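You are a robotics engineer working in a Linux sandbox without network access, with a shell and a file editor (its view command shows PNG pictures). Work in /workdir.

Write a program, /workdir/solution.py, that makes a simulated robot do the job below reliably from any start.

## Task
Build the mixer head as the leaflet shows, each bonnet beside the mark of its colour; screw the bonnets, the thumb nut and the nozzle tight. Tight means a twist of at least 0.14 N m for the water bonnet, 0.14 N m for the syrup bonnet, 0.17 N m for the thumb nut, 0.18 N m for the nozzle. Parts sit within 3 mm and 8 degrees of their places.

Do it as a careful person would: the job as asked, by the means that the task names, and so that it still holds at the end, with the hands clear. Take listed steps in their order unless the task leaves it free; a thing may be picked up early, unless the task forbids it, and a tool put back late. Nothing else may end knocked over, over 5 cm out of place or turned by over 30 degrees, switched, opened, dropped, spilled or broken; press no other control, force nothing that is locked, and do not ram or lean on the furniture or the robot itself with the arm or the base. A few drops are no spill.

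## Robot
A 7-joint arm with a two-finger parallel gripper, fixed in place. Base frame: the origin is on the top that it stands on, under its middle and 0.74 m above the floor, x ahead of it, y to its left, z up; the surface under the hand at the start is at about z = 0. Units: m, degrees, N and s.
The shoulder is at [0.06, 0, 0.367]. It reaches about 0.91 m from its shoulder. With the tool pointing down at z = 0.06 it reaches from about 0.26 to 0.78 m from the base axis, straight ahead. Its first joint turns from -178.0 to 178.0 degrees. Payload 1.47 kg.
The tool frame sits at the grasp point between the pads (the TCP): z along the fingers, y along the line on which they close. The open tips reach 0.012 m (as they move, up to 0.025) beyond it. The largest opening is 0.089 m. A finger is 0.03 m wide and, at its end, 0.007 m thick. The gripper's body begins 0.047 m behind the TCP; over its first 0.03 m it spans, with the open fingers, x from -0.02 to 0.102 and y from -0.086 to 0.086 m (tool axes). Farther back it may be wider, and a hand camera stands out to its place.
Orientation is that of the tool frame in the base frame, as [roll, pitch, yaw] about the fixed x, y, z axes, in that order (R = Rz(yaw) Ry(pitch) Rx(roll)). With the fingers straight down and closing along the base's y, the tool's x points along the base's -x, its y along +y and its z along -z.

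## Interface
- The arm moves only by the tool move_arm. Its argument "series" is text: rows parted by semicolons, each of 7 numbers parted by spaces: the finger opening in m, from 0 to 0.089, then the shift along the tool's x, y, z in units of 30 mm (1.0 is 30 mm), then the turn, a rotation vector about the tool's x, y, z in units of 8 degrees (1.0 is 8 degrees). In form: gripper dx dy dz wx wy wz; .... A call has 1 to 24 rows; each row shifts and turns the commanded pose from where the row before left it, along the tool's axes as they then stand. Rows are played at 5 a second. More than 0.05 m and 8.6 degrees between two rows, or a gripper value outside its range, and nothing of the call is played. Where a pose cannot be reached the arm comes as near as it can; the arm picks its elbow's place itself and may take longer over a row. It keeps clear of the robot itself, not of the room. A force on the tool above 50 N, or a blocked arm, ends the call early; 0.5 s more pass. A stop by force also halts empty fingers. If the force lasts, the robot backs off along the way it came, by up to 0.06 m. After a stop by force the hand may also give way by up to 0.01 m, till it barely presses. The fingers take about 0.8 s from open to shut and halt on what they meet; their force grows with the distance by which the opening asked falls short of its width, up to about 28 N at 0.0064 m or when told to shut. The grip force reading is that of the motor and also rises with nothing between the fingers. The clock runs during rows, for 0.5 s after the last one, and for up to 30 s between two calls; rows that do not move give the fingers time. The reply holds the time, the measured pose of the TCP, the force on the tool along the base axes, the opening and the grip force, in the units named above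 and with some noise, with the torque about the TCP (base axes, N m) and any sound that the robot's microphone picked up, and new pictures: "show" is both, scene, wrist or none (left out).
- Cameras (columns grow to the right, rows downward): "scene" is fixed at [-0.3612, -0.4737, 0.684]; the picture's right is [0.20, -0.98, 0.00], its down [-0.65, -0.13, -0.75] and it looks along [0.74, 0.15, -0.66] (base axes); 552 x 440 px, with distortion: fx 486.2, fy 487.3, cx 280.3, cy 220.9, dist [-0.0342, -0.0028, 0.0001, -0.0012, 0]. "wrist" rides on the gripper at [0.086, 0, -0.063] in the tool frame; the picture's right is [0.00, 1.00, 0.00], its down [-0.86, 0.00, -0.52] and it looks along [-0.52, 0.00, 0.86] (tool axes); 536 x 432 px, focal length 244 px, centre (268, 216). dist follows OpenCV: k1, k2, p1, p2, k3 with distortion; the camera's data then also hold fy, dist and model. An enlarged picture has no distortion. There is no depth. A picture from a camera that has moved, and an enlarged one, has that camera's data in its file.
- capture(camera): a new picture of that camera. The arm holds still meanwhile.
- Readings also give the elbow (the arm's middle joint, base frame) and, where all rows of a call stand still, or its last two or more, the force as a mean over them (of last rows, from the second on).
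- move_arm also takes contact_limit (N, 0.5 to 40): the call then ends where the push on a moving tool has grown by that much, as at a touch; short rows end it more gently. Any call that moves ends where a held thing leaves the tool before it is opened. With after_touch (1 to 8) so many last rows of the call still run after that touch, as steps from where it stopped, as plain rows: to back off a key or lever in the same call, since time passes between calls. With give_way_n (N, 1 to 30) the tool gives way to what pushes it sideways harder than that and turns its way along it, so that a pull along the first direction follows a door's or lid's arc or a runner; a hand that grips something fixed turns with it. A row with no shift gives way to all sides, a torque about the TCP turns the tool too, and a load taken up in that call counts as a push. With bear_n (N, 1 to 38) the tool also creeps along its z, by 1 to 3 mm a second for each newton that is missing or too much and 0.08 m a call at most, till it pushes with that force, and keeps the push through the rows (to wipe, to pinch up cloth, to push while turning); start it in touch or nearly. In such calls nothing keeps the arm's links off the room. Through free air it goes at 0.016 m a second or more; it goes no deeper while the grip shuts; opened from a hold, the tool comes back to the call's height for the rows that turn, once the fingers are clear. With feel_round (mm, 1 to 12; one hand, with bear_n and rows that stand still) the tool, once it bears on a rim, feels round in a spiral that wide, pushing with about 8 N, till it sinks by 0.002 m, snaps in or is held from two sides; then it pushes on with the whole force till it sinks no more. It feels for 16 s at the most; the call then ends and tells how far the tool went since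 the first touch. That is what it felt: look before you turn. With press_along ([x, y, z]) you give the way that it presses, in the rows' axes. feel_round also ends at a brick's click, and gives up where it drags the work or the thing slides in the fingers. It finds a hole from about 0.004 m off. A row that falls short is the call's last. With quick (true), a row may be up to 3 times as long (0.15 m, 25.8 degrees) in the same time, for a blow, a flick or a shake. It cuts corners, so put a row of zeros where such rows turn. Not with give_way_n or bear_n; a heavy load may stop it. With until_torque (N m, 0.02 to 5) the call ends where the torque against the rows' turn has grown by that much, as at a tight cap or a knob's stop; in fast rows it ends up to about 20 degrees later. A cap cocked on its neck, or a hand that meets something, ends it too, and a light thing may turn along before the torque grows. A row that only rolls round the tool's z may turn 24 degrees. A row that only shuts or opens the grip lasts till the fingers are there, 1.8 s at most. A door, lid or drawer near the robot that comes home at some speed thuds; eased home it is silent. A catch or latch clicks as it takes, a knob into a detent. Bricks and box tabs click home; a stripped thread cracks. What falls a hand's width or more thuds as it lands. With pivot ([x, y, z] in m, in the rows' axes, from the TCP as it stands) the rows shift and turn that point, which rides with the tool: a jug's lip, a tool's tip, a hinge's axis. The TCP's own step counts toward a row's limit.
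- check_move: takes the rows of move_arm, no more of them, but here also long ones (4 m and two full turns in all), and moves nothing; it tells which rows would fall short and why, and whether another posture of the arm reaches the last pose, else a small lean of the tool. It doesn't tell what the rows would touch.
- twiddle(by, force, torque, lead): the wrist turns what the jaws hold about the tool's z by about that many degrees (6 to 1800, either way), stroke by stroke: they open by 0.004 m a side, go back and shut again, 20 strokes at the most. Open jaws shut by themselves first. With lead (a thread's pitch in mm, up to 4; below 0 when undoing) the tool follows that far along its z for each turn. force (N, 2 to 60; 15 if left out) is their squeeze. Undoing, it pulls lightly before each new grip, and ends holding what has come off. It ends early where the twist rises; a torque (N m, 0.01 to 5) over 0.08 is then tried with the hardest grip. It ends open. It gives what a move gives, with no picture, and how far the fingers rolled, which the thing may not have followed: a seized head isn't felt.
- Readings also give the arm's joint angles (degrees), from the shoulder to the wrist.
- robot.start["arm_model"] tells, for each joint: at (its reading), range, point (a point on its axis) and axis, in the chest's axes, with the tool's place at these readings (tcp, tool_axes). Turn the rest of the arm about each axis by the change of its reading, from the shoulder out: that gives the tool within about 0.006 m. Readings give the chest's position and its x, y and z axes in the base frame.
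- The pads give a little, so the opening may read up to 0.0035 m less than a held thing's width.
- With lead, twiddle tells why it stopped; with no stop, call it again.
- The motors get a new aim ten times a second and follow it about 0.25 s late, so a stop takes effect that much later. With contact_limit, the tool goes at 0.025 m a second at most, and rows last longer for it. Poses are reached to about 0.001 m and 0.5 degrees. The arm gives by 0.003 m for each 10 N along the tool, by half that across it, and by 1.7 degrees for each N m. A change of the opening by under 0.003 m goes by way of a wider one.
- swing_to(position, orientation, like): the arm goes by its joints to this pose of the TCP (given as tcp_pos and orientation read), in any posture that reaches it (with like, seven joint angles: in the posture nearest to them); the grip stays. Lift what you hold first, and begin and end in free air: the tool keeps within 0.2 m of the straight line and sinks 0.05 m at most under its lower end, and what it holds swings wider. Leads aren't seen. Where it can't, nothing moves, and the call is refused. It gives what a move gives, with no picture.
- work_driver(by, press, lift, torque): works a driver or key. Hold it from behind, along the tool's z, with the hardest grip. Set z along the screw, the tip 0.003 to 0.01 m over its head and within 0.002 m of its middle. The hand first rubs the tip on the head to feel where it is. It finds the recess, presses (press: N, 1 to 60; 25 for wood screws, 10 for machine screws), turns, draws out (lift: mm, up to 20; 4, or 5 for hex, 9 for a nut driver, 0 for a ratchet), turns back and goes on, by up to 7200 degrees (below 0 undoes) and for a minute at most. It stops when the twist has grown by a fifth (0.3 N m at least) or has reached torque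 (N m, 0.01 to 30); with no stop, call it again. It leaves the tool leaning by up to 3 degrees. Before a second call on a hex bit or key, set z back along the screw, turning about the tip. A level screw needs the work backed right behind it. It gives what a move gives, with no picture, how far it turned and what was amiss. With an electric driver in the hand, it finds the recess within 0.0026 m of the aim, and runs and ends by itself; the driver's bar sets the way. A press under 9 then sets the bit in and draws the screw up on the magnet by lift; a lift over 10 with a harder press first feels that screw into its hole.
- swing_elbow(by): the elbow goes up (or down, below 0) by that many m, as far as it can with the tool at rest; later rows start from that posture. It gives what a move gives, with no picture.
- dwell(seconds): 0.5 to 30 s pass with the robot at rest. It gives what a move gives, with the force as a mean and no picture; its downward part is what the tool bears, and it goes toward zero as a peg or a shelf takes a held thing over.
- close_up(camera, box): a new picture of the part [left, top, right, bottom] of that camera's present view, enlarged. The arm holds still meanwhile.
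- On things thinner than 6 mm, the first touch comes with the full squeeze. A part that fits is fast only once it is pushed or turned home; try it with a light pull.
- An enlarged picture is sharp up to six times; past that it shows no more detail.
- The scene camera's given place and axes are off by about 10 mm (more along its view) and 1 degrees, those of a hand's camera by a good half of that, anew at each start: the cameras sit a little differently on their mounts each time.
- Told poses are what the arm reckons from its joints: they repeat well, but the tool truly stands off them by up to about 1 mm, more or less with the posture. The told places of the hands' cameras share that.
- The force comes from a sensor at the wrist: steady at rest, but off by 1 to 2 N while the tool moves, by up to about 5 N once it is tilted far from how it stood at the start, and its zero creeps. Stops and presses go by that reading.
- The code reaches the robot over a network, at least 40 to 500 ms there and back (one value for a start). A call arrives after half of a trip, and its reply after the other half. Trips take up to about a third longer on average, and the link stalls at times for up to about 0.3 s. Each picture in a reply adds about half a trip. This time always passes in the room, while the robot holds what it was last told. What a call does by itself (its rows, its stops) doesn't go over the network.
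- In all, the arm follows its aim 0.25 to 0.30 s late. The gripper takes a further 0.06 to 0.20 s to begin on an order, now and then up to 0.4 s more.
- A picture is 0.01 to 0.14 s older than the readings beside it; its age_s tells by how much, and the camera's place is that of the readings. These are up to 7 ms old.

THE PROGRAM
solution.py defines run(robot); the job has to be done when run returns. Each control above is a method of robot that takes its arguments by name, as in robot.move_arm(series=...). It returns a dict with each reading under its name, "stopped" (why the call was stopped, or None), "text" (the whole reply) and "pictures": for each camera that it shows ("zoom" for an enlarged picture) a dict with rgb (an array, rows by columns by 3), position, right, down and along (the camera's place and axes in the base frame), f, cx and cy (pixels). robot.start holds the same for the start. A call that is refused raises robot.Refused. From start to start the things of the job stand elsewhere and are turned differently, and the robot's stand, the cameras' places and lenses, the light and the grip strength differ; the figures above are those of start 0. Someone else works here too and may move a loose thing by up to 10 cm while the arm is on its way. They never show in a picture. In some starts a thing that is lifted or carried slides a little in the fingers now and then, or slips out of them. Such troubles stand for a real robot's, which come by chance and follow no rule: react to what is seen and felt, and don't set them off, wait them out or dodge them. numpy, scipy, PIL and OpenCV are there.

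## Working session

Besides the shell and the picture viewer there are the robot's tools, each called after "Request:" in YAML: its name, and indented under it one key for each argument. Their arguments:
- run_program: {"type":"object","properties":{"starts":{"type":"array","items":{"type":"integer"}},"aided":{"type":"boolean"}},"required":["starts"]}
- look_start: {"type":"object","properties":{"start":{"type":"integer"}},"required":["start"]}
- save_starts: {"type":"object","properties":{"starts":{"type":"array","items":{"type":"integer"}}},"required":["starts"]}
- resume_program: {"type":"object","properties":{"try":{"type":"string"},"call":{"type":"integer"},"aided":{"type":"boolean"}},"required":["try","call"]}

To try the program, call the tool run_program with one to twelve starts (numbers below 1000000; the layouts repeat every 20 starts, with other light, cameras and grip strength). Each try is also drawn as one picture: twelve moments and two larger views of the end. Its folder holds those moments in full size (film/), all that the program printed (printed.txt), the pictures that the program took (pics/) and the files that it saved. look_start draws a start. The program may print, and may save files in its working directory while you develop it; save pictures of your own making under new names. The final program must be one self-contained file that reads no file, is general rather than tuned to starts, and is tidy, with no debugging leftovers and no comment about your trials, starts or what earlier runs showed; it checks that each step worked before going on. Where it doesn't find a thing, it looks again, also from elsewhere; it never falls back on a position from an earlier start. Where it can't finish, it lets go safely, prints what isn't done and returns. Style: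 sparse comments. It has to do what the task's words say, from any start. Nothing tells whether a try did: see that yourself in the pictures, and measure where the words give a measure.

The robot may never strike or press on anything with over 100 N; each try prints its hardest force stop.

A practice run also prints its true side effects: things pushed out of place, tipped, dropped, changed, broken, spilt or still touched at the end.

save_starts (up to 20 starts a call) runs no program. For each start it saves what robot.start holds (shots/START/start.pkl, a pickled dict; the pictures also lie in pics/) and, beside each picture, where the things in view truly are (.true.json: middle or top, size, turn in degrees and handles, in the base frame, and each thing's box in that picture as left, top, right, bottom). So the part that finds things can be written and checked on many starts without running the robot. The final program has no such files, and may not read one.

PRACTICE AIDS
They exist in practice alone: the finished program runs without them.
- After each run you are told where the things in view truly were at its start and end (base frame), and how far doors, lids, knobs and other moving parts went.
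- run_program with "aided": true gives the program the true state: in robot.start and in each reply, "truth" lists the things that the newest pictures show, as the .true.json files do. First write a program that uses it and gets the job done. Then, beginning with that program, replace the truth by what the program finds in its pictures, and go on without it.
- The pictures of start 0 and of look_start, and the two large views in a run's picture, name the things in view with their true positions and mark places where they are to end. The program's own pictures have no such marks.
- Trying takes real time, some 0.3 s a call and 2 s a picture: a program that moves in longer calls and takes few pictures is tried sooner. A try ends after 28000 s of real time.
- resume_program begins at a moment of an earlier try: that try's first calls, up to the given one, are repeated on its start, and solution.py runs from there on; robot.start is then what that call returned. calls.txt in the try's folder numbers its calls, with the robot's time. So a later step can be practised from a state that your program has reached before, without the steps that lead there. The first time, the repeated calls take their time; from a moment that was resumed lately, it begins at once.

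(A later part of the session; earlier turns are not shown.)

```bash
cd /workdir; ls runs/027_start2013/pics | tail -40 | tr '\n' ' '; echo; sed -n '560,710p' runs/027_start2013/calls.txt | tr '\n' ';' | cut -c1-5000
```

```text
728_zoom.json 728_zoom.png 730_zoom.json 730_zoom.png 732_zoom.json 732_zoom.png 734_zoom.json 734_zoom.png 737_zoom.json 737_zoom.png 739_zoom.json 739_zoom.png 741_zoom.json 741_zoom.png 743_zoom.json 743_zoom.png 745_zoom.json 745_zoom.png 747_zoom.json 747_zoom.png 749_zoom.json 749_zoom.png 751_zoom.json 751_zoom.png 753_zoom.json 753_zoom.png 755_zoom.json 755_zoom.png 757_zoom.json 757_zoom.png 759_zoom.json 759_zoom.png 761_zoom.json 761_zoom.png 763_zoom.json 763_zoom.png 765_zoom.json 765_zoom.png 767_zoom.json 767_zoom.png 
560 1115.0 s swing_to;561 1115.5 s close_up;562 1117.2 s swing_to;563 1117.6 s close_up;564 1123.3 s swing_to;565 1123.7 s close_up;566 1127.2 s swing_to;567 1127.6 s close_up;568 1134.9 s swing_to;569 1135.3 s close_up;570 1137.8 s swing_to;571 1138.3 s close_up;572 1146.2 s swing_to;573 1146.7 s close_up;574 1149.3 s swing_to;575 1149.6 s close_up;576 1152.5 s close_up;577 1155.3 s swing_to;578 1155.7 s close_up;579 1158.4 s swing_to;580 1158.7 s close_up;581 1164.4 s move_arm;582 1167.0 s swing_to;583 1168.3 s move_arm;584 1170.2 s move_arm;585 1170.6 s close_up;586 1172.0 s move_arm;587 1174.9 s move_arm;588 1176.6 s move_arm;589 1178.6 s move_arm;590 1182.2 s move_arm;591 1182.7 s close_up;592 1185.1 s move_arm;593 1187.2 s swing_to;594 1188.7 s swing_to;595 1190.1 s swing_to;596 1191.4 s swing_to;597 1192.7 s swing_to;598 1194.2 s swing_to;599 1195.6 s swing_to;600 1197.0 s swing_to;601 1198.3 s swing_to;602 1199.6 s swing_to;603 1201.0 s swing_to;604 1202.5 s move_arm;605 1203.6 s move_arm;606 1203.9 s close_up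;607 1205.0 s close_up;608 1206.4 s move_arm;609 1212.1 s move_arm;610 1214.6 s move_arm;611 1216.3 s move_arm;612 1220.3 s move_arm;613 1220.8 s close_up;614 1224.0 s swing_to;615 1224.4 s close_up;616 1227.6 s swing_to;617 1228.0 s close_up;618 1230.3 s swing_to;619 1230.7 s close_up;620 1233.8 s swing_to;621 1234.2 s close_up;622 1236.4 s swing_to;623 1236.7 s close_up;624 1240.0 s swing_to;625 1240.4 s close_up;626 1243.0 s swing_to;627 1243.4 s close_up;628 1245.9 s swing_to;629 1246.2 s close_up;630 1248.1 s swing_to;631 1248.5 s close_up;632 1250.9 s swing_to;633 1251.2 s close_up;634 1257.2 s swing_to;635 1257.5 s close_up;636 1261.8 s swing_to;637 1262.2 s close_up;638 1269.7 s swing_to;639 1270.1 s close_up;640 1273.0 s swing_to;641 1273.4 s close_up;642 1280.0 s swing_to;643 1280.4 s close_up;644 1283.5 s swing_to;645 1283.8 s close_up;646 1290.8 s swing_to;647 1291.2 s close_up;648 1293.3 s swing_to;649 1293.7 s close_up;650 1295.4 s swing_to;651 1295.8 s close_up;652 1297.5 s swing_to;653 1297.9 s close_up;654 1300.0 s swing_to;655 1300.4 s close_up;656 1303.0 s swing_to;657 1303.5 s close_up;658 1306.0 s swing_to;659 1306.3 s close_up;660 1309.2 s swing_to;661 1309.8 s close_up;662 1311.7 s swing_to;663 1312.1 s close_up;664 1313.8 s swing_to;665 1314.2 s close_up;666 1318.5 s swing_to;667 1319.0 s close_up;668 1321.9 s swing_to;669 1322.3 s close_up;670 1329.4 s swing_to;671 1329.8 s close_up;672 1332.9 s swing_to;673 1333.3 s close_up;674 1339.6 s swing_to;675 1340.0 s close_up;676 1343.3 s swing_to;677 1343.6 s close_up;678 1350.3 s swing_to;679 1350.7 s close_up;680 1354.5 s swing_to;681 1354.8 s close_up;682 1361.2 s swing_to;683 1361.6 s close_up;684 1364.9 s swing_to;685 1365.3 s close_up;686 1367.1 s swing_to;687 1367.5 s close_up;688 1370.8 s swing_to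;689 1371.3 s close_up;690 1375.1 s swing_to;691 1375.5 s close_up;692 1378.0 s swing_to;693 1378.4 s close_up;694 1380.4 s swing_to;695 1380.8 s close_up;696 1383.0 s swing_to;697 1383.4 s close_up;698 1385.2 s swing_to;699 1385.6 s close_up;700 1387.5 s swing_to;701 1387.9 s close_up;702 1392.5 s swing_to;703 1392.9 s close_up;704 1395.8 s swing_to;705 1396.2 s close_up;706 1402.1 s swing_to;707 1402.4 s close_up;708 1405.5 s swing_to;709 1405.9 s close_up;710 1412.1 s swing_to;
```

```bash
cd /workdir && wc -l src/*; cat src/j_job.py
```

```text
   241 src/a_base.py
    87 src/b_arm.py
   132 src/c_view.py
    83 src/d_body.py
   179 src/e_shapes.py
   143 src/f_parts.py
   189 src/g_find.py
   221 src/h_cell.py
   262 src/h_finder.py
   183 src/i_plan.py
   414 src/j_job.py
  2134 total


# ---------------------------------------------------------------- handling the parts

STROKE = 220


class Handler(Planner):
    def __init__(self, robot):
        super().__init__(robot)
        self.exit = None

    def withdraw(self):
        """Goes back along the way by which the hand came down; lets go of a part that is stuck."""
        if self.exit is not None:
            hover, way = self.exit
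            goal = moved(self.arm.pose, way * max((hover - self.arm.pose[:3, 3]) @ way, 0))
            stopped = self.arm.line(goal, step=0.005, contact_limit=15)
            if stopped and self.holds():
                self.let_go()
            self.exit = None
            self.heed(stopped)

    def dip(self, goal, way):
        """Eases down to the goal and notes the way back; gives how far short it ended."""
        self.exit = goal[:3, 3] + way, unit(way)
        return self.arm.ease(goal)

    def holds(self):
        return self.held is not None and self.arm.opening > 0.4 * self.held.hold.width

    def pinch(self, thing, tool):
        """Shuts the fingers on a part; a little higher where they meet what it rests on."""
        for lift in (0.8, 1.6, 2.4, 3.2):
            self.arm.set_grip(thing.hold.width - 0.01)
            excess = (self.arm.opening - thing.hold.width) / MM
            trace("shut", excess, (self.arm.pose - tool)[:3, 3] / MM, np.array(self.arm.state["wrist_force"]))
            if -2.5 < excess < 1.5:
                return
            self.arm.set_grip(thing.hold.width + 2 * GAP)
            if excess < 0:
                break
            self.heed(self.arm.line(moved(tool, lift * MM * UP)))
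        raise Trouble(f"the fingers did not close on the {thing.kind.name} as they should")

    def take(self, thing, stop):
        arm, kind, shape, thing.hold = self.arm, thing.kind, thing.kind.shape, stop.hold
        arm.set_grip(stop.hold.width + 2 * GAP)
        self.travel(moved(stop.tool, stop.way))
        self.spoilt.append(stop.tool)
        view = self.shoot(self.around(thing.middle, kind.size + 0.016))
        cues = self.close_cues(thing, [view])
        near, far = (climb(kind, cues, stop.part, np.eye(3), (reach, reach, 0), (0, 0, 0)) for reach in (1, 6))
        score, part = near if near[0] > 0.8 * far[0] else far
        if kind is not SPRING:
            part = fit_pose(shape, part, [view], cues[0].screen, np.eye(3), (2, 2, 0.01, 0.01, 0.01, 0.05))
        trace("hover", kind.name, score, (part - stop.part)[:3, 3] / MM, kind=kind.name, pose=part)
        if score < 0.6 * needed(kind) or gap(part, stop.part) > 4 * MM:
            raise Trouble(f"the {kind.name} is not where it was")
        tool = part @ inverse(stop.part) @ stop.tool
        self.heed(arm.line(moved(tool, 0.9 * stop.way)))
        if self.dip(tool, stop.way) > 3 * MM:
            raise Trouble(f"the hand met something on its way to the {kind.name}")
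        self.pinch(thing, tool)
        self.spoilt.pop()
        held = inverse(arm.pose) @ part
        squared = held[:3, 0] if kind is YOKE else held[:3, 2]
        R = swing_onto(squared, squared * ([0, 1, 0] if stop.hold.endwise else [1, 0, 1])) @ held[:3, :3]
        thing.in_hand = frame(R, apply(held, shape.middle) * [1, 0, 1] - R @ shape.middle)
        self.held, arm.grip = thing, 0.0
        self.withdraw()
        self.check_hold(fresh=True)

    def check_hold(self, fresh=False):
        """Measures how the part sits between the fingers; gives the view, and whether the part has slid.

        One view does not tell a level shift from an upright one: a small one in a fresh grip counts as level."""
        thing, kind, shape = self.held, self.held.kind, self.held.kind.shape
        if not self.holds():
            raise Trouble(f"the {kind.name} has left the fingers")
        thing.pose = self.arm.pose @ thing.in_hand
        view = self.shoot(np.vstack([self.around(point, 0.014) for point in apply(thing.pose, shape.hull)]))
        cues, expected, level = [Cues(view, thing.middle, FINE)], view.tool @ thing.in_hand, unit(cross(view.tool[:3, 1], UP))
        axes = np.stack([level, view.tool[:3, 1], cross(level, view.tool[:3, 1])], 1)
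        band = apply(expected, thing.hold.band)
        pivot = band[np.linalg.norm(band - apply(view.tool, UP * (tip_depth(thing.hold.width) - 8 * MM)), axis=1).argmin()]
        near, _ = climb(kind, cues, expected, axes, (0.4, 0.5, 0), (0, 0, 0), (1, 1, 0.5))
        far, pose = slipped(kind, cues, expected, axes, pivot)
        slid = far > 1.1 * near + 0.03
        slack = (0.5, 0.7, 2, 0.01, 2, 0.01) if slid else (1, 0.7, 0.01, 0.01, 0.01, 0.01) if fresh else (0.01, 0.7, 1, 0.01, 0.01, 0.01)
        pose = pose if slid else expected
        if kind is not SPRING:
            pose = fit_pose(shape, pose, [view], [], axes, slack)
        trace("hold", kind.name, near, far, "SLID" * int(slid), (apply(pose, shape.middle) - apply(expected, shape.middle)) @ axes / MM, angle(pose[:3, 2], expected[:3, 2]), "open", self.arm.opening / MM, kind=kind.name, pose=pose, expected=expected)
        thing.in_hand, thing.pose = inverse(view.tool) @ pose, pose
        return view, slid

    def stop_at(self, targets, rise=0, lifts=(0, 2, 4, 6)):
        """The best stop for the held part at one of the targets, or a little above; or None."""
        for lift in lifts:
            raised = [moved(target, lift * MM * UP) for target in targets]
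            stop = self.stops(self.held, raised, inverse(self.held.in_hand)[None], rise and rise - lift * MM)[1](0)
            if stop:
                return stop
        return None

    def carry(self, targets, rise=0):
        """Brings the held part over one of the targets; gives the stop and a view of the part, or None."""
        for _ in range(3):
            stop = targets and self.stop_at(targets, rise)
            if not stop:
                break
            self.travel(moved(stop.tool, stop.way))
            view, slid = self.check_hold()
            if not slid:
                return stop, view
        return None

    def aligned(self, target):
        """The hand's pose, turned as little as may be, that puts the held part at the target."""
        part = self.arm.pose @ self.held.in_hand
        R = swing_onto(part[:3, 2], target[:3, 2]) @ part[:3, :3]
        if self.held.kind is YOKE:
            R = about("z", (heading(target[:3, 0]) - heading(R[:, 0]) + 90) % 180 - 90) @ R
        return frame(R, target[:3, 3]) @ inverse(self.held.in_hand)

    def let_go(self):
        thing = self.held
        thing.pose, self.held = self.arm.pose @ thing.in_hand, None
        self.arm.set_grip(thing.hold.width + 2 * GAP)
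        self.withdraw()

    def parking(self):
        """Places on the bench for the part as it is held; standing if that can be."""
        thing, kind = self.held, self.held.kind
        spots = self.free_spots(thing)
        for turns, lift in ((None, 0), (kind.rests()[::3], 0), (kind.rests()[::3], 0.01), (kind.rests()[::3], 0.02)):
            for spot in spots:
                targets = self.resting(thing, spot, True) if turns is None else [
                    frame(R, spot + UP * (kind.depth(R) + lift) - R @ kind.shape.middle) for R in turns]
                if self.stop_at(targets, lifts=(0, 3)):
                    return targets
        return []

    def lower(self):
        """Lowers what the hand holds till it touches, and lets go."""
        if self.holds():
            pose = self.arm.pose
            self.dip(moved(pose, -UP * (self.lowest(pose) + 2 * MM)), UP * pose[2, 3])
            self.let_go()

    def unload(self):
        """Puts the held part on a free place as it hangs from the upright hand."""
        for spot in self.free_spots(self.held):
            tools = frame(about("z", span(0, 345, 15)) @ DOWN, spot + 0.12 * UP)
            joints, reached = posture(tools)
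            if reached.any():
                room = self.room(moved(tools[reached], -0.085 * UP), self.balls(), joints=joints[reached])
                self.travel(tools[reached][room.argmax()])
                return self.lower()
        raise Trouble(f"there is no room to put the {self.held.kind.name} down")

    def park(self, targets=None):
        """Puts the held part down on the bench."""
        carried = self.carry(targets or []) or self.carry(self.parking())
        if not carried:
            return self.unload()
        stop = carried[0]
        goal = moved(self.aligned(stop.part), -MM * UP)
        self.heed(self.arm.line(moved(goal, 0.9 * stop.way)))
        short = self.dip(goal, stop.way)
        trace("parked", self.held.kind.name, short / MM, kind=self.held.kind.name, pose=stop.part)
        if short > 6 * MM:
            self.crowded.append(stop.part[:3, 3])
            raise Trouble("the place on the bench is not free")
        self.let_go()

    def foot(self, seat):
        """The height of the held part's foot over the body, in mm."""
        return (inverse(seat.body) @ self.arm.pose @ self.held.in_hand)[2, 3] / MM

    def view_of(self, seat):
        return self.shoot(self.around(seat.pose((DECK + seat.entry) / 2)[:3, 3], 0.075))

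    def look_at_body(self, seat, views):
        """Measures the body anew from where the hand is now."""
        solids = [solid for thing in self.things for solid in thing.solids()]
        body = fit_pose(VALVE, self.body, views, solids, np.eye(3), (1, 1, 0.7, 0.01, 0.01, 0.15))
        trace("body", (apply(body, UP * 0.05) - apply(self.body, UP * 0.05)) / MM, kind="body", pose=body)
        seat.body = body if gap(body, self.body) < 3 * MM else self.body

    def sink(self, seat, goal, depth):
        """Lowers the held part into its seat; where it lands on a rim, lifts it a little and tries the likeliest
        other place, toward where it sank deepest. Tells whether it is in, or so far in that it will drop home."""
        arm, spots = self.arm, grid(span(-3, 3, 0.25), span(-3, 3, 0.25), [0])
        fits = np.exp(-(np.linalg.norm(spots - spots[:, None], axis=2) / 0.75) ** 4)
        odds, shift, lifted, feet, aways = (1 + (spots ** 2).sum(1) / 1.5) ** -2.5, np.zeros(3), [], [], []
        for tries in range(11):
            arm.line(*lifted, moved(goal, shift * MM), step=0.0015, contact_limit=8 if tries else 5)
            foot, place = self.foot(seat), (arm.pose - goal)[:3, 3] / MM
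            trace("peck" if tries else "sunk", foot, "of", depth, shift[:2], place[:2], np.array(arm.state["wrist_force"]))
            guided = foot < min(seat.entry - 4, depth + 9)
            if not self.holds() or foot < depth + 2.2 or guided and tries >= 7:
                break
            feet.append(foot)
            aways.append(np.minimum(np.linalg.norm((spots - place)[:, :2], axis=1), 2.2))
            odds = odds * (1 - 0.85 * fits[np.linalg.norm(spots - place, axis=1).argmin()])
            chamfer = np.exp(5 * np.clip(feet - np.mean(feet), -1.5, 1.5) @ aways)
            last, shift = shift, spots[(fits @ (odds * chamfer)).argmax()] + 0.6 * (shift - place) * [1, 1, 0]
            lifted = [moved(goal, (across + UP * (place[2] + 1.4)) * MM) for across in (last, shift)]
        return self.holds() and (guided or foot < depth + 2.2)

    def insert(self, seat):
        """Sets the held part into its seat and lets go; tells whether the grip allowed that."""
        arm, thing = self.arm, self.held
        targets, rise = self.seating(seat)
        carried = self.carry(targets, rise)
        if not carried:
            return False
        stop, view = carried
        depth = seat.rest + seat.drop + (stop.part - targets[0])[2, 3] / MM
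        self.look_at_body(seat, [view, self.view_of(seat)])
        self.heed(arm.line(self.aligned(seat.pose(seat.entry + 6)), step=0.008))
        seat.thing, goal = thing, self.aligned(seat.pose(depth - (depth < seat.rest + 0.5)))
        self.exit = goal[:3, 3] + UP * max(0.06, rise + 0.01), UP
        if not self.sink(seat, goal, depth):
            raise Trouble(f"the {thing.kind.name} would not go in")
        self.let_go()
        return True

    def height_at(self, seat, views):
        """How high the part's foot is on its seat, in mm; infinite where it is askew or does not show."""
        thing, kind = seat.thing, seat.kind
        self.look_at_body(seat, views)
        cues = self.close_cues(thing, views)
        steps = grid(span(-0.5, 0.5, 0.25), span(-0.5, 0.5, 0.25), [0]) * MM
        poses = [seat.pose(height) for height in np.arange(seat.home - 4, seat.entry + 4)]
        score, pose = best_pose(kind, cues, [(T[:3, :3], apply(T, kind.shape.middle) + steps) for T in poses])
        askew, leaning = climb(kind, cues, pose, np.eye(3), (4, 4, 4), (12, 12, 0), (1, 0.5))
        if askew > 1.2 * score + 0.05:
            pose = leaning
        trace("seated", kind.name, score, askew, apply(inverse(seat.pose(0)), pose[:3, 3]) / MM, angle(pose[:3, 2], UP), kind=kind.name, pose=pose)
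        if max(score, askew) < 0.6 * needed(kind):
            return np.inf
        thing.pose, foot = pose, apply(inverse(seat.pose(0)), pose[:3, 3]) / MM
        return foot[2] if np.hypot(*foot[:2]) < 2.5 and angle(pose[:3, 2], UP) < 6 else np.inf

    def sits(self, seat, height, play, here=True):
        """Whether the part is on its seat no higher than that, seen from here or else from two sides."""
        thing = seat.thing
        thing.pose = seat.pose(height)
        if here and self.height_at(seat, [self.view_of(seat)]) < height + play:
            return True
        thing.pose = seat.pose(height)
        return self.height_at(seat, self.close_views(thing)) < height + play

    def spin(self, seat, degrees, torque):
        """Turns a part on its thread stroke by stroke; tells whether the twist stopped it."""
        arm, thread, width, way = self.arm, seat.thread, seat.kind.holds[0].width, np.sign(degrees)
        foot = np.clip(seat.thing.pose[2, 3] / MM, seat.home, thread.start)
        tools = seat.pose(thread.tips) @ frame(about("z", span(0, 355, 5)) @ DOWN, UP * tip_depth(width))
        tool = tools[np.abs(posture(tools)[0][:, 6] + way * STROKE / 2).argmin()]
        rise = UP * (seat.kind.shape.height + 0.015 - thread.tips * MM)
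        arm.set_grip(width + 2 * GAP)
        self.travel(moved(tool, foot * MM * UP + rise))
        self.look_at_body(seat, [self.view_of(seat)])
        tool[:2, 3] = seat.pose(0)[:2, 3]
        wound, stopped = arm.joints[6], None
        for _ in range(int(abs(degrees) / STROKE) + 1):
            if self.dip(moved(tool, foot * MM * UP), rise + 0.03 * UP) > 3 * MM:
                raise Trouble(f"the hand met something at the {seat.kind.name}")
            stopped = arm.call("twiddle", by=way * STROKE, lead=way * thread.pitch, torque=torque)
            trace("twiddle", arm.state.get("fingers rolled"), "z", (arm.pose - tool)[2, 3] / MM, arm.joints, arm.opening / MM)
            arm.set_grip(width + 0.008)
            if stopped:
                break
            foot = np.clip(foot - way * STROKE / 360 * thread.pitch, seat.home, thread.start)
            back = wound - arm.joints[6]
            self.heed(arm.roll(back + (heading(arm.pose[:3, 0]) - heading(tool[:3, 0]) - back + 180) % 360 - 180))
        self.withdraw()
        return bool(stopped) and "twist" in stopped

    def tighten(self, seat):
        thread = seat.thread
        length = 360 * (thread.start - seat.home) / thread.pitch
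        stopped = self.spin(seat, length + 720, 1.6 * thread.torque)
        home = self.sits(seat, seat.home, 2.2)
        if home and not stopped:
            stopped = self.spin(seat, 360, 1.25 * thread.torque)
        if stopped and not home:
            self.spin(seat, -length, 3 * thread.torque)
        seat.done = stopped and home
        if not seat.done:
            seat.thing.fitted = False
            raise Trouble(f"the {seat.kind.name} did not come tight")


# ---------------------------------------------------------------- the job

class Builder(Handler):
    def fetch(self, seat):
        """Takes a part for the seat; stands it up first, or moves a neighbour aside, where no grip serves."""
        things = [thing for thing in self.loose() if thing.kind is seat.kind]
        if not things:
            self.hunt([seat.kind])
            if not any(thing.kind is seat.kind for thing in self.loose()):
                raise Lacking(f"no {seat.kind.name} was found")
            return
        thing = min(things, key=lambda thing: thing.failures + gap(thing.pose, seat.pose(0)))
        if not self.look_over(thing):
            return
        if thing.faint and thing.failures > 1:
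            return self.forget(thing)
        thing.failures += 1
        (stop, targets), place = self.plan(thing, seat), thing.middle
        near = [other for other in self.loose() if other is not thing and other.moves < 2 and np.linalg.norm(other.middle - place) < 0.13]
        for other in sorted(near, key=lambda other: np.linalg.norm(other.middle - place))[:3]:
            if stop is None and other in self.things and self.look_over(other):
                (stop, targets), thing = self.plan(other, None), other
        if stop is None:
            raise Trouble(f"no grip was found for the {seat.kind.name}")
        self.take(thing, stop)
        thing.failures = 0
        if targets:
            self.park(targets)
            thing.moves += 1

    def look_over(self, thing):
        """Measures a part and checks on its neighbours; tells whether it is still there."""
        place, absent = thing.middle, self.missing()
        if self.inspect(thing):
            self.review([self.shoot(self.around(thing.middle, 0.16))])
        self.hunt([kind for kind in self.missing() if kind not in absent], place)
        return thing in self.things

    def advance(self, seat):
        """Brings a step one stage nearer to its end."""
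        if self.held:
            thing = self.held
            thing.failures += 1
            if thing.kind is not seat.kind or thing.failures > 2 or not self.insert(seat):
                seat.thing = None
                return self.park()
            thing.fitted = self.sits(seat, seat.rest, 5.5 if seat.thread else 3)
        elif seat.thing and not seat.thing.fitted:
            seat.thing.fitted = self.sits(seat, seat.rest, 5.5 if seat.thread else 3, here=False)
        elif seat.thing:
            return self.tighten(seat)
        else:
            return self.fetch(seat)
        if seat.thing.fitted:
            seat.done = seat.thread is None
        else:
            thing, seat.thing = seat.thing, None
            self.look_over(thing)

    def recover(self, seat):
        """After a mishap: clears the hand, and finds a part that has slipped out."""
        self.arm.play(self.arm.still(2))
        lost = self.held if self.held and not self.holds() else None
        if lost:
            lost.pose, self.held = self.arm.pose @ lost.in_hand, None
        self.withdraw()
        if self.held:
            self.check_hold()
        if lost:
            self.arm.set_grip(FULL_OPEN)
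            over = lost.kind is seat.kind and np.linalg.norm((lost.middle - seat.pose(0)[:3, 3])[:2]) < 0.015
            seat.thing = lost if over else None
            if not over:
                self.things.remove(lost)
                self.hunt([lost.kind], lost.middle * [1, 1, 0])

    def fill(self, seat):
        """Does one step of the leaflet; tells whether that worked."""
        seat.body, mishap = self.body, False
        for _ in range(24):
            try:
                if mishap:
                    mishap = False
                    self.recover(seat)
                self.advance(seat)
            except (Trouble, ValueError) as trouble:
                print(f"At the {seat.kind.name}: {trouble}")
                trace("TROUBLE", seat.kind.name, trouble, repr(trouble)[:12])
                mishap = True
            if seat.done:
                break
        return seat.done

    def stand_clear(self):
        """Puts down what the hand may still hold, and lifts it clear."""
        for action in (self.withdraw, lambda: self.holds() and self.park(), self.withdraw, self.lower,
                       lambda: self.travel(self.sight(self.body[:3, 3], 0.36, 15))):
            try:
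                action()
            except Trouble as trouble:
                print("While clearing up:", trouble)


def run(robot):
    builder, steps = Builder(robot), seats()
    try:
        builder.explore()
        for seat in steps:
            trace("=====", seat.kind.name)
            if not builder.fill(seat):
                break
    except (Trouble, Lacking) as trouble:
        print("Stopped:", trouble)
    if builder.body is not None:
        builder.stand_clear()
    undone = [seat.kind.name for seat in steps if not seat.done]
    print("Not done: " + ", ".join(undone) if undone else "The mixer head is built and tight.")
```

```bash
cd /workdir && cat src/i_plan.py src/f_parts.py
```

```text
# ---------------------------------------------------------------- choosing grips

GAP = 0.005
LIFT = 0.06


def pad_share(hold, grips):
    """How much of the band lies on the pads, as a share of what is enough, and how far off their middle.
    Where they reach only just past it, it counts for less."""
    shares = []
    for beside in (2.5, -2.5, 1.3, -1.3, 0, 0):
        p = apply(inverse(grips), hold.band + [beside * MM, 0, 0]) / MM
        x, back = np.abs(p[..., 0]), tip_depth(hold.width) / MM - p[..., 2]
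        on = (np.hypot(np.maximum(x - 10, 0), np.maximum(4.3 - back, 0)) < 4) & (back < 38)
        shares.append(np.minimum(on.mean(1) / hold.enough, 1))
    return np.minimum(shares[::2], shares[1::2]).mean(0), np.abs((p[..., 0] * on).sum(1)) / np.maximum(on.sum(1), 1)


def grips_of(kind, hold, lean):
    """Tool poses in the part's frame, the fingers leaning by so many degrees from its axis, and a cost for each."""
    R = hold.axes @ DOWN @ about("y", lean)
    depths = span(-16, 30, 1) if lean else np.r_[span(-12, 0, 1), span(0.3, 3.3, 0.5), span(4, 30, 1)]
    offsets = span(0, 28, 2) if isinstance(kind.shape, Plate) else np.array([0, 4, 8, 12, 17])
    across, deep = grid(np.r_[offsets, -offsets[1:]], depths).T * MM
    grips = frame(R, hold.band.mean(0) - np.stack([across, 0 * deep, tip_depth(hold.width) - deep], 1) @ R.T)
    share, aside = pad_share(hold, grips)
    balls = hand_balls(hold.width + 4 * MM)
    good = (share > 0.35) & (clearance(apply(grips, balls[:, :3]), balls[:, 3], kind.shape.solids(np.eye(4))) > MM / 2)
    cost = 8 * (1 - share) ** 2 + 2 * (1 - share) + (aside / 9) ** 2 + (abs(lean) / 40) ** 2 + 0.3 * bool(lean) + np.abs(deep)
    order = np.flatnonzero(good)[np.argsort(cost[good], kind="stable")]
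    return grips[order], cost[order]


def spun(shape, poses):
    """All the poses that differ from these only by a spin that does not matter."""
    return np.concatenate([pose @ frame(about("z", shape.spins)) for pose in poses])


class Stop:
    """A pose of the hand at a part or at its place, with the way straight out of it."""

    def __init__(self, cost, tool, part, way, hold):
        self.cost, self.tool, self.part, self.way, self.hold = cost, tool, part, way, hold


class Planner(Finder):
    def __init__(self, robot):
        super().__init__(robot)
        self.crowded = []

    def strain(self, tools, thing):
        """A cost for having the hand at these poses, round the part; infinite where it cannot be."""
        cost = np.full(len(tools), np.inf)
        joints, reached = posture(tools)
        live = np.flatnonzero(reached)
        for opening, arm in ((thing.hold.width + 2 * GAP, True), (thing.hold.width, False)):
            if len(live):
                room = self.room(tools[live], hand_balls(opening), but=[thing], joints=joints[live] if arm else None, limit=3 * MM)
                live, room = live[room > 0.55 * MM], room[room > 0.55 * MM]
        if len(live):
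            tools, joints = tools[live], joints[live]
            above = self.room(moved(tools, 6 * MM * UP), hand_balls(thing.hold.width + 2 * GAP), [thing], joints, 6 * MM)
            margin = np.minimum(joints - JOINT_LOW, JOINT_HIGH - joints).min(1)
            cost[live] = (1.2 * (1 - room / (3 * MM)) ** 2 + 4 * (1 - above / (6 * MM)) ** 2 + 6 * tools[:, 2, 1] ** 2
                          + np.maximum(1 - margin / 20, 0) + (joints[:, 4] / 90) ** 2 + (joints[:, 6] / 400) ** 2
                          + 4 * self.mishaps(tools))
        return cost

    def way_out(self, tool, part, thing, rise):
        """A free straight way for the hand and the part; straight up by rise from a seat."""
        back = -tool[:3, 2]
        ways = [UP * rise] if rise else [LIFT * unit(way) for way in (UP, UP + back, back + 0.2 * UP) if unit(way)[2] > 0.2]
        steps = np.linspace(0, 1, 13)
        for way in ways:
            tools = np.array([moved(tool, step * way) for step in steps])
            joints, reached = posture(tools)
            if reached.all() and np.abs(np.diff(joints, axis=0)).max() < 8:
                balls = hand_balls(thing.hold.width + 2 * GAP)
                own = clearance(apply(tools, balls[:, :3]), balls[:, 3], thing.kind.shape.solids(part))
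                room = np.minimum(own, self.room(tools, balls, [thing], joints))
                load = thing.balls(inverse(tool) @ part)
                free = np.ones(1) if rise else clearance(apply(tools, load[:, :3]), 0, self.solids([thing]))
                if room.min() >= min(room[0] - 0.1 * MM, 2 * MM) and free.min() >= min(free[0] - MM, -1.5 * MM):
                    return way
        return None

    def possible(self, thing, parts, grips):
        """A quick test, by reach and by a few points of the hand, of which grips may serve at one of the part's poses."""
        tools = spun(thing.kind.shape, parts)[None] @ grips[:, None]
        ends = [grips[:, 2, 3].argmin(), 0, grips[:, 2, 3].argmax()]
        tools = tools[:, posture(tools[ends])[1].reshape(3, -1).any(0)]
        if not tools.size:
            return np.zeros(len(grips), bool)
        balls = hand_balls(thing.hold.width)
        balls = balls[(balls[:, 3] > 0.02) | (np.abs(np.abs(balls[:, 0]) - 13.9 * MM) < 1e-5)]
        points = apply(tools.reshape(-1, 4, 4), balls[:, :3])
        room = np.minimum(clearance(points, balls[:, 3], self.solids([thing]), MM), (points[..., 2] - balls[:, 3]).min(1))
        return (room > MM / 2).reshape(len(grips), -1).any(1)

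    def stops(self, thing, parts, grips, rise=0):
        """For each grip a lower bound of its cost at any of the part's poses, and a function that gives its best stop."""
        parts = spun(thing.kind.shape, parts)
        tools = parts[None] @ grips[:, None]
        costs = self.strain(tools.reshape(-1, 4, 4), thing).reshape(len(grips), -1)

        def best(i):
            for j in np.argsort(costs[i])[:6]:
                way = self.way_out(tools[i, j], parts[j], thing, rise) if costs[i, j] < np.inf else None
                if way is not None:
                    return Stop(costs[i, j], tools[i, j], parts[j], way, thing.hold)
            return None

        return costs.min(1), best

    def transfer(self, thing, targets, rise=0):
        """The best grip that serves both where the part is and at a target: the stop at the part, and the whole cost."""
        shape = thing.kind.shape
        sources = [thing.pose] + [turned_over(shape, thing.pose)] * thing.kind.two_way
        sources = [levelled(shape, source) for source in sources]
        choice, least = None, np.inf
        for lean in thing.hold.leans:
            grips, costs = grips_of(thing.kind, thing.hold, lean)
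            if len(grips) and costs[0] + 0.5 < least:
                live = self.possible(thing, sources, grips)
                live[live] = live.any() and self.possible(thing, targets, grips[live])
                for batch in np.array_split(np.flatnonzero(live), live.sum() // 12 + 1)[:6]:
                    if len(batch) and costs[batch[0]] + 0.5 < least:
                        taking, take = self.stops(thing, sources, grips[batch])
                        putting, put = self.stops(thing, targets, grips[batch], rise)
                        bounds = costs[batch] + taking + putting
                        for k in np.argsort(bounds)[:4]:
                            first = take(k) if bounds[k] < least else None
                            second = first and put(k)
                            if second and costs[batch[k]] + first.cost + second.cost < least:
                                choice, least = first, costs[batch[k]] + first.cost + second.cost
        return choice, least

    def free_spots(self, thing):
        """Places on the bare bench with room round them, the handiest first."""
        spots = apply(self.body, grid(span(-0.42, 0.42, 0.015), span(-0.17, 0.17, 0.015), [0]))
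        room = clearance(spots[:, None] + [[0, 0, 0.01], [0, 0, 0.09]], 0, self.solids([thing]), 0.09) - thing.kind.shape.radius
        out = np.linalg.norm((spots - SHOULDER)[:, :2], axis=1)
        cost = -room / 0.02 + ((out - 0.45) / 0.13) ** 4 + np.linalg.norm(spots - self.body[:3, 3], axis=1) / 0.3
        cost += 3 * (np.linalg.norm((spots - thing.middle)[:, :2], axis=1) < 0.04)
        cost += sum(20 * (np.linalg.norm((spots - place)[:, :2], axis=1) < 0.07) for place in self.crowded)
        chosen = []
        for spot in spots[room > 0.012][np.argsort(cost[room > 0.012])]:
            if len(chosen) < 4 and all(np.linalg.norm(spot - other) > 0.08 for other in chosen):
                chosen.append(spot)
        return chosen

    def resting(self, thing, spot, upright):
        """The part standing at a spot, or lying there with its top toward the robot; from its head, also the other way."""
        shape = thing.kind.shape
        if upright or isinstance(shape, Plate):
            return [flat(*spot[:2], yaw) for yaw in ((0, 45, 90, 135) if isinstance(shape, Plate) else (0,))]
        asides = (0, 50, -50) + (100, -100, 180) * bool(thing.pose[2, 2] < -0.5)
        turns = [about("z", heading(SHOULDER - spot) + aside) @ about("y", 90) for aside in asides]
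        return [frame(R, spot + UP * shape.radius - R @ shape.middle) for R in turns]

    def seating(self, seat):
        """The pose at which a part is let go at its seat, and how far above that it hovers."""
        height = seat.rest + seat.drop
        return [seat.pose(height)], (max(seat.entry + 9, 64) - height) * MM

    def plan(self, thing, seat):
        """The stop at which to take the part, and where to put it down on the way: None where it goes straight in."""
        thing.hold, spots = thing.kind.holds[0], self.free_spots(thing)
        direct, least = (None, np.inf) if seat is None else self.transfer(thing, *self.seating(seat))
        best = direct, None
        for (upright, drop), thing.hold in itertools.product(((True, 0), (False, 0), (False, 6)), thing.kind.holds):
            extra = (4 if upright else 9) + 2 * drop + (thing.hold is not thing.kind.holds[0]) + 3 * thing.moves
            for spot in spots if least > extra + 2 else ():
                targets = self.resting(thing, spot + drop * MM * UP, upright)
                stop, cost = self.transfer(thing, targets)
                if cost + extra < least:
                    best, least = (stop, targets), cost + extra
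                if cost < 5:
                    break
        trace("plan", thing.kind.name, least, best[0] and angle(best[0].tool[:3, 2], -best[0].part[:3, 2]), best[1] and "park %.0f" % angle(best[1][0][:3, 2], UP), best[0] and thing.kind.holds.index(best[0].hold))
        return best


# ---------------------------------------------------------------- the parts and their seats

LEANS = (0, 15, -15, 30, -30, 45, -45, 60, -60, 75, -75, 90, -90, 110, -110, 125, -125, 140, -140)


class Hold:
    """A way to grip a part, in mm: the width between the pads, the points half-way between them that should lie
    on them, and what share of these is enough. The fingers close along the axes' y."""

    def __init__(self, width, band, enough, axes=np.eye(3), leans=LEANS):
        self.width, self.band, self.enough, self.axes, self.leans = width * MM, band * MM, enough, axes, leans
        self.endwise = axes[1, 1] < 0.5


def holds_of(shape, bands):
    """The holds across a part, each between two heights and with its width there, and last the hold by its ends."""
    if isinstance(shape, Plate):
        (low, high, width), = bands
        return [Hold(width, grid(span(-34, 34, 2), [0], np.linspace(low, high, 9)), 0.35),
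                Hold(2 * shape.hull[:, 0].max() / MM, grid([0], span(-8, 8, 2), np.linspace(low, high, 9)), 0.8, about("z", 90))]
    holds = [Hold(width, grid([0], [0], np.linspace(low, high, 21)), min(1.0, 20 / (high - low))) for low, high, width in bands]
    rim = ring(0, 0, shape.height / 2 / MM, 0.9 * shape.outer[[0, -1], 1].min() / MM, 24)[:, :3]
    return holds + [Hold(shape.height / MM, rim, 0.5, about("x", 90), (0,))]


class Kind:
    """A sort of part: its shape, where it is gripped (best first), the tilts at which it can rest,
    and its colour as log ratios of red and of blue to green."""

    def __init__(self, name, shape, bands, tilts, colour=(0, 0), count=1, two_way=False):
        self.name, self.shape, self.holds, self.tilts = name, shape, holds_of(shape, bands), tilts
        self.colour, self.count, self.two_way = np.array(colour), count, two_way
        self.size = np.linalg.norm(shape.hull - shape.middle, axis=1).max()
        across = np.linspace(-shape.radius, shape.radius, 21)
        flesh = grid(across, across, np.linspace(0.05, 0.95, 7) * shape.height)
        flesh = flesh[shape.contains(flesh)]
        self.flesh = flesh[np.random.default_rng(0).permutation(len(flesh))[:40]]

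    def rests(self):
        """The ways in which the part can be turned when at rest."""
        turns = []
        for tilt in self.tilts:
            headings = span(0, 170 if self.two_way else 350, 10) if tilt % 180 or isinstance(self.shape, Plate) else [0]
            turns += [about("z", way) @ about("y", tilt) for way in headings]
        return turns

    def depth(self, R):
        """How far the middle is above the lowest point."""
        return -((self.shape.hull - self.shape.middle) @ R[2]).min()


VALVE, LEAFLET = Valve(), Leaflet()
BLACK_BOARD = Board(100, 100, [(x, y, r) for x, r in ((-60, 9.8), (0, 6.3), (60, 8.3)) for y in (0, -50)])
GREY_BOARD = Board(110, 100, [(0, 55, 8.3)], [(-68, -55, 6, 33)] + [(x, -62, 4, 16) for x in (15, 45, 75)])
CAP = Round([(0, 15.9), (0.6, 16.5), (55.5, 16.5), (57, 15)], [(0, 13.65), (0.6, 13.05), (52, 13.05)],
            [ring(0, 0, 30.5, 16.5, 20)] + [stroke((x, y, 33), (x, y, 52), 6) for x, y in ring(0, 0, 0, 16.5, 12)[:, :2]])
SLEEVE = Kind("sleeve", Round([(0, 8.4), (0.6, 9), (33.4, 9), (34, 8.4)], [(0, 6.7), (0.6, 6.1), (33.4, 6.1), (34, 6.7)]),
              [(0, 34, 18)], (0, 90), (0.02, -0.04), 2, True)
PISTON = Kind("piston", Round([(0, 4.35), (1.2, 5.55), (26, 5.55), (26, 7.5), (26.5, 8), (34.9, 8), (35.4, 7.5), (35.4, 3.6),
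                               (42.2, 3.6), (43.4, 2.4)]), [(26, 35.4, 16), (2, 24, 11.1)], (0, 85), (0.44, 0.1), 2)
SPRING = Kind("spring", Round([(0, 7), (20, 7)], [(0, 5.5), (20, 5.5)], [ring(0, 0, z, 7, 16) for z in span(2.5, 17.5, 2.5)]),
              [(0, 20, 14)], (0, 90), count=2, two_way=True)
WATER = Kind("water bonnet", CAP, [(0, 56, 33)], (0, 90, 180), (-0.45, 0.52))
SYRUP = Kind("syrup bonnet", CAP, [(0, 56, 33)], (0, 90, 180), (1.14, 0.08))
COIL = Kind("coil", Round([(0, 15.35), (0.6, 15.95), (3.4, 15.95), (3.4, 15.45), (26.6, 15.45), (26.6, 15.95), (29.4, 15.95),
                           (30, 15.35)], [(0, 6.1), (0.6, 5.5), (29.4, 5.5), (30, 6.1)]), [(0, 30, 32)], (0, 90), (0.5, -0.35), 2, True)
YOKE = Kind("yoke", Plate(39.9, 11.85, 4, [(-24, 5.85), (0, 3.85), (24, 5.85)]), [(0, 4, 24)], (0,), two_way=True)
NUT = Kind("thumb nut", Round([(0, 7.1), (0.6, 7.7), (5, 7.7), (5, 11.9), (5.6, 12.5), (15.4, 12.5), (16, 11.9)],
                              [(0, 3.9), (0.6, 3.3), (15.4, 3.3), (16, 3.9)]), [(5, 16, 24.5)], (0, 46, 90, 180), (0.25, -0.99))
SEAL = Kind("seal", Round([(0, 26.4), (0.6, 27), (4.4, 27), (5, 26.4)], [(0, 22), (5, 22)]), [(0, 5, 54)], (0,), (0.77, -0.41),
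            two_way=True)
DIFFUSER = Kind("diffuser", Round([(0, 6.3), (1, 7.3), (11, 7.3), (11, 16), (12, 17), (19.8, 17), (20.8, 16), (20.8, 7),
                                   (40, 7), (42, 5.1)]), [(22, 40, 14), (12, 20, 34)], (0, 45, 90, 116))
NOZZLE = Kind("nozzle", Round([(0, 26.1), (16, 26.1), (17.8, 24.85), (39.5, 24.85), (68.1, 21), (70, 19.2)],
                              [(0, 22), (40, 22), (67.9, 17), (70, 19.2)]), [(18, 42, 52)], (0, 90, 180), (0.05, -0.09))
PLAIN = (YOKE, NOZZLE, SLEEVE, SPRING)
KINDS = (WATER, SYRUP, SEAL, NUT, PISTON, COIL, DIFFUSER) + PLAIN


class Thread:
    """The twist that makes it tight (N m); the foot's height where it starts, its pitch, and the finger tips' height above the foot (mm)."""

    def __init__(self, torque, start, pitch, tips):
        self.torque, self.start, self.pitch, self.tips = torque, start, pitch, tips


class Seat:
    """Where a part goes: the height of its foot when home and when it first meets something, and how far it may drop (mm)."""

    def __init__(self, kind, place, home, entry, drop=0.0, thread=None):
        self.kind, self.place, self.home, self.entry, self.drop, self.thread = kind, place, home, entry, drop, thread
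        self.rest = thread.start if thread else home
        self.thing, self.body, self.done = None, None, False

    def pose(self, height):
        return self.body @ frame(p=np.array([*self.place, height]) * MM)


def seats():
    """The steps of the leaflet, in their order."""
    sockets = [(s * SOCKET[0], SOCKET[1]) for s in (-1, 1)]
    stud = (0, POST[1])
    return [*[Seat(SLEEVE, place, 28, SOCKET_TOP, drop=5) for place in sockets],
            *[Seat(PISTON, place, 36, 62, drop=2) for place in sockets],
            *[Seat(SPRING, place, 71.3, 79.4) for place in sockets],
            *[Seat(kind, place, DECK, 91.4, thread=Thread(0.14, 45.2, 2, 30)) for kind, place in zip((WATER, SYRUP), sockets)],
            *[Seat(COIL, (s * POST[0], POST[1]), DECK, POST_TOP) for s in (-1, 1)],
            Seat(YOKE, stud, 70, STUD_TOP, drop=4),
            Seat(NUT, stud, 74, STUD_TOP, thread=Thread(0.17, 81.1, 1.25, 8.5)),
            Seat(SEAL, BOSS, DECK, BOSS_TOP, drop=1.5),
            Seat(DIFFUSER, BOSS, DECK, BOSS_TOP),
            Seat(NOZZLE, BOSS, 45, 83, thread=Thread(0.18, 49, 2, 24))]


class Thing:
    def __init__(self, kind, pose, sure=False):
        self.kind, self.pose, self.sure, self.faint = kind, pose, sure, False
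        self.hold, self.in_hand, self.fitted, self.failures, self.moves = kind.holds[0], None, False, 0, 0

    @property
    def middle(self):
        return apply(self.pose, self.kind.shape.middle)

    def solids(self):
        return self.kind.shape.solids(self.pose)

    def balls(self, pose):
        points = apply(pose, self.kind.shape.hull)
        return np.c_[points, np.zeros(len(points))]


def turned_over(shape, pose):
    return pose @ frame(about("x", 180), UP * shape.height)


def levelled(shape, pose):
    """The same pose of a round part, spun so that its y is level."""
    if isinstance(shape, Plate):
        return pose
    axis = pose[:3, 2]
    return frame(about("z", heading(axis)) @ about("y", angle(axis, UP)), pose[:3, 3])
```

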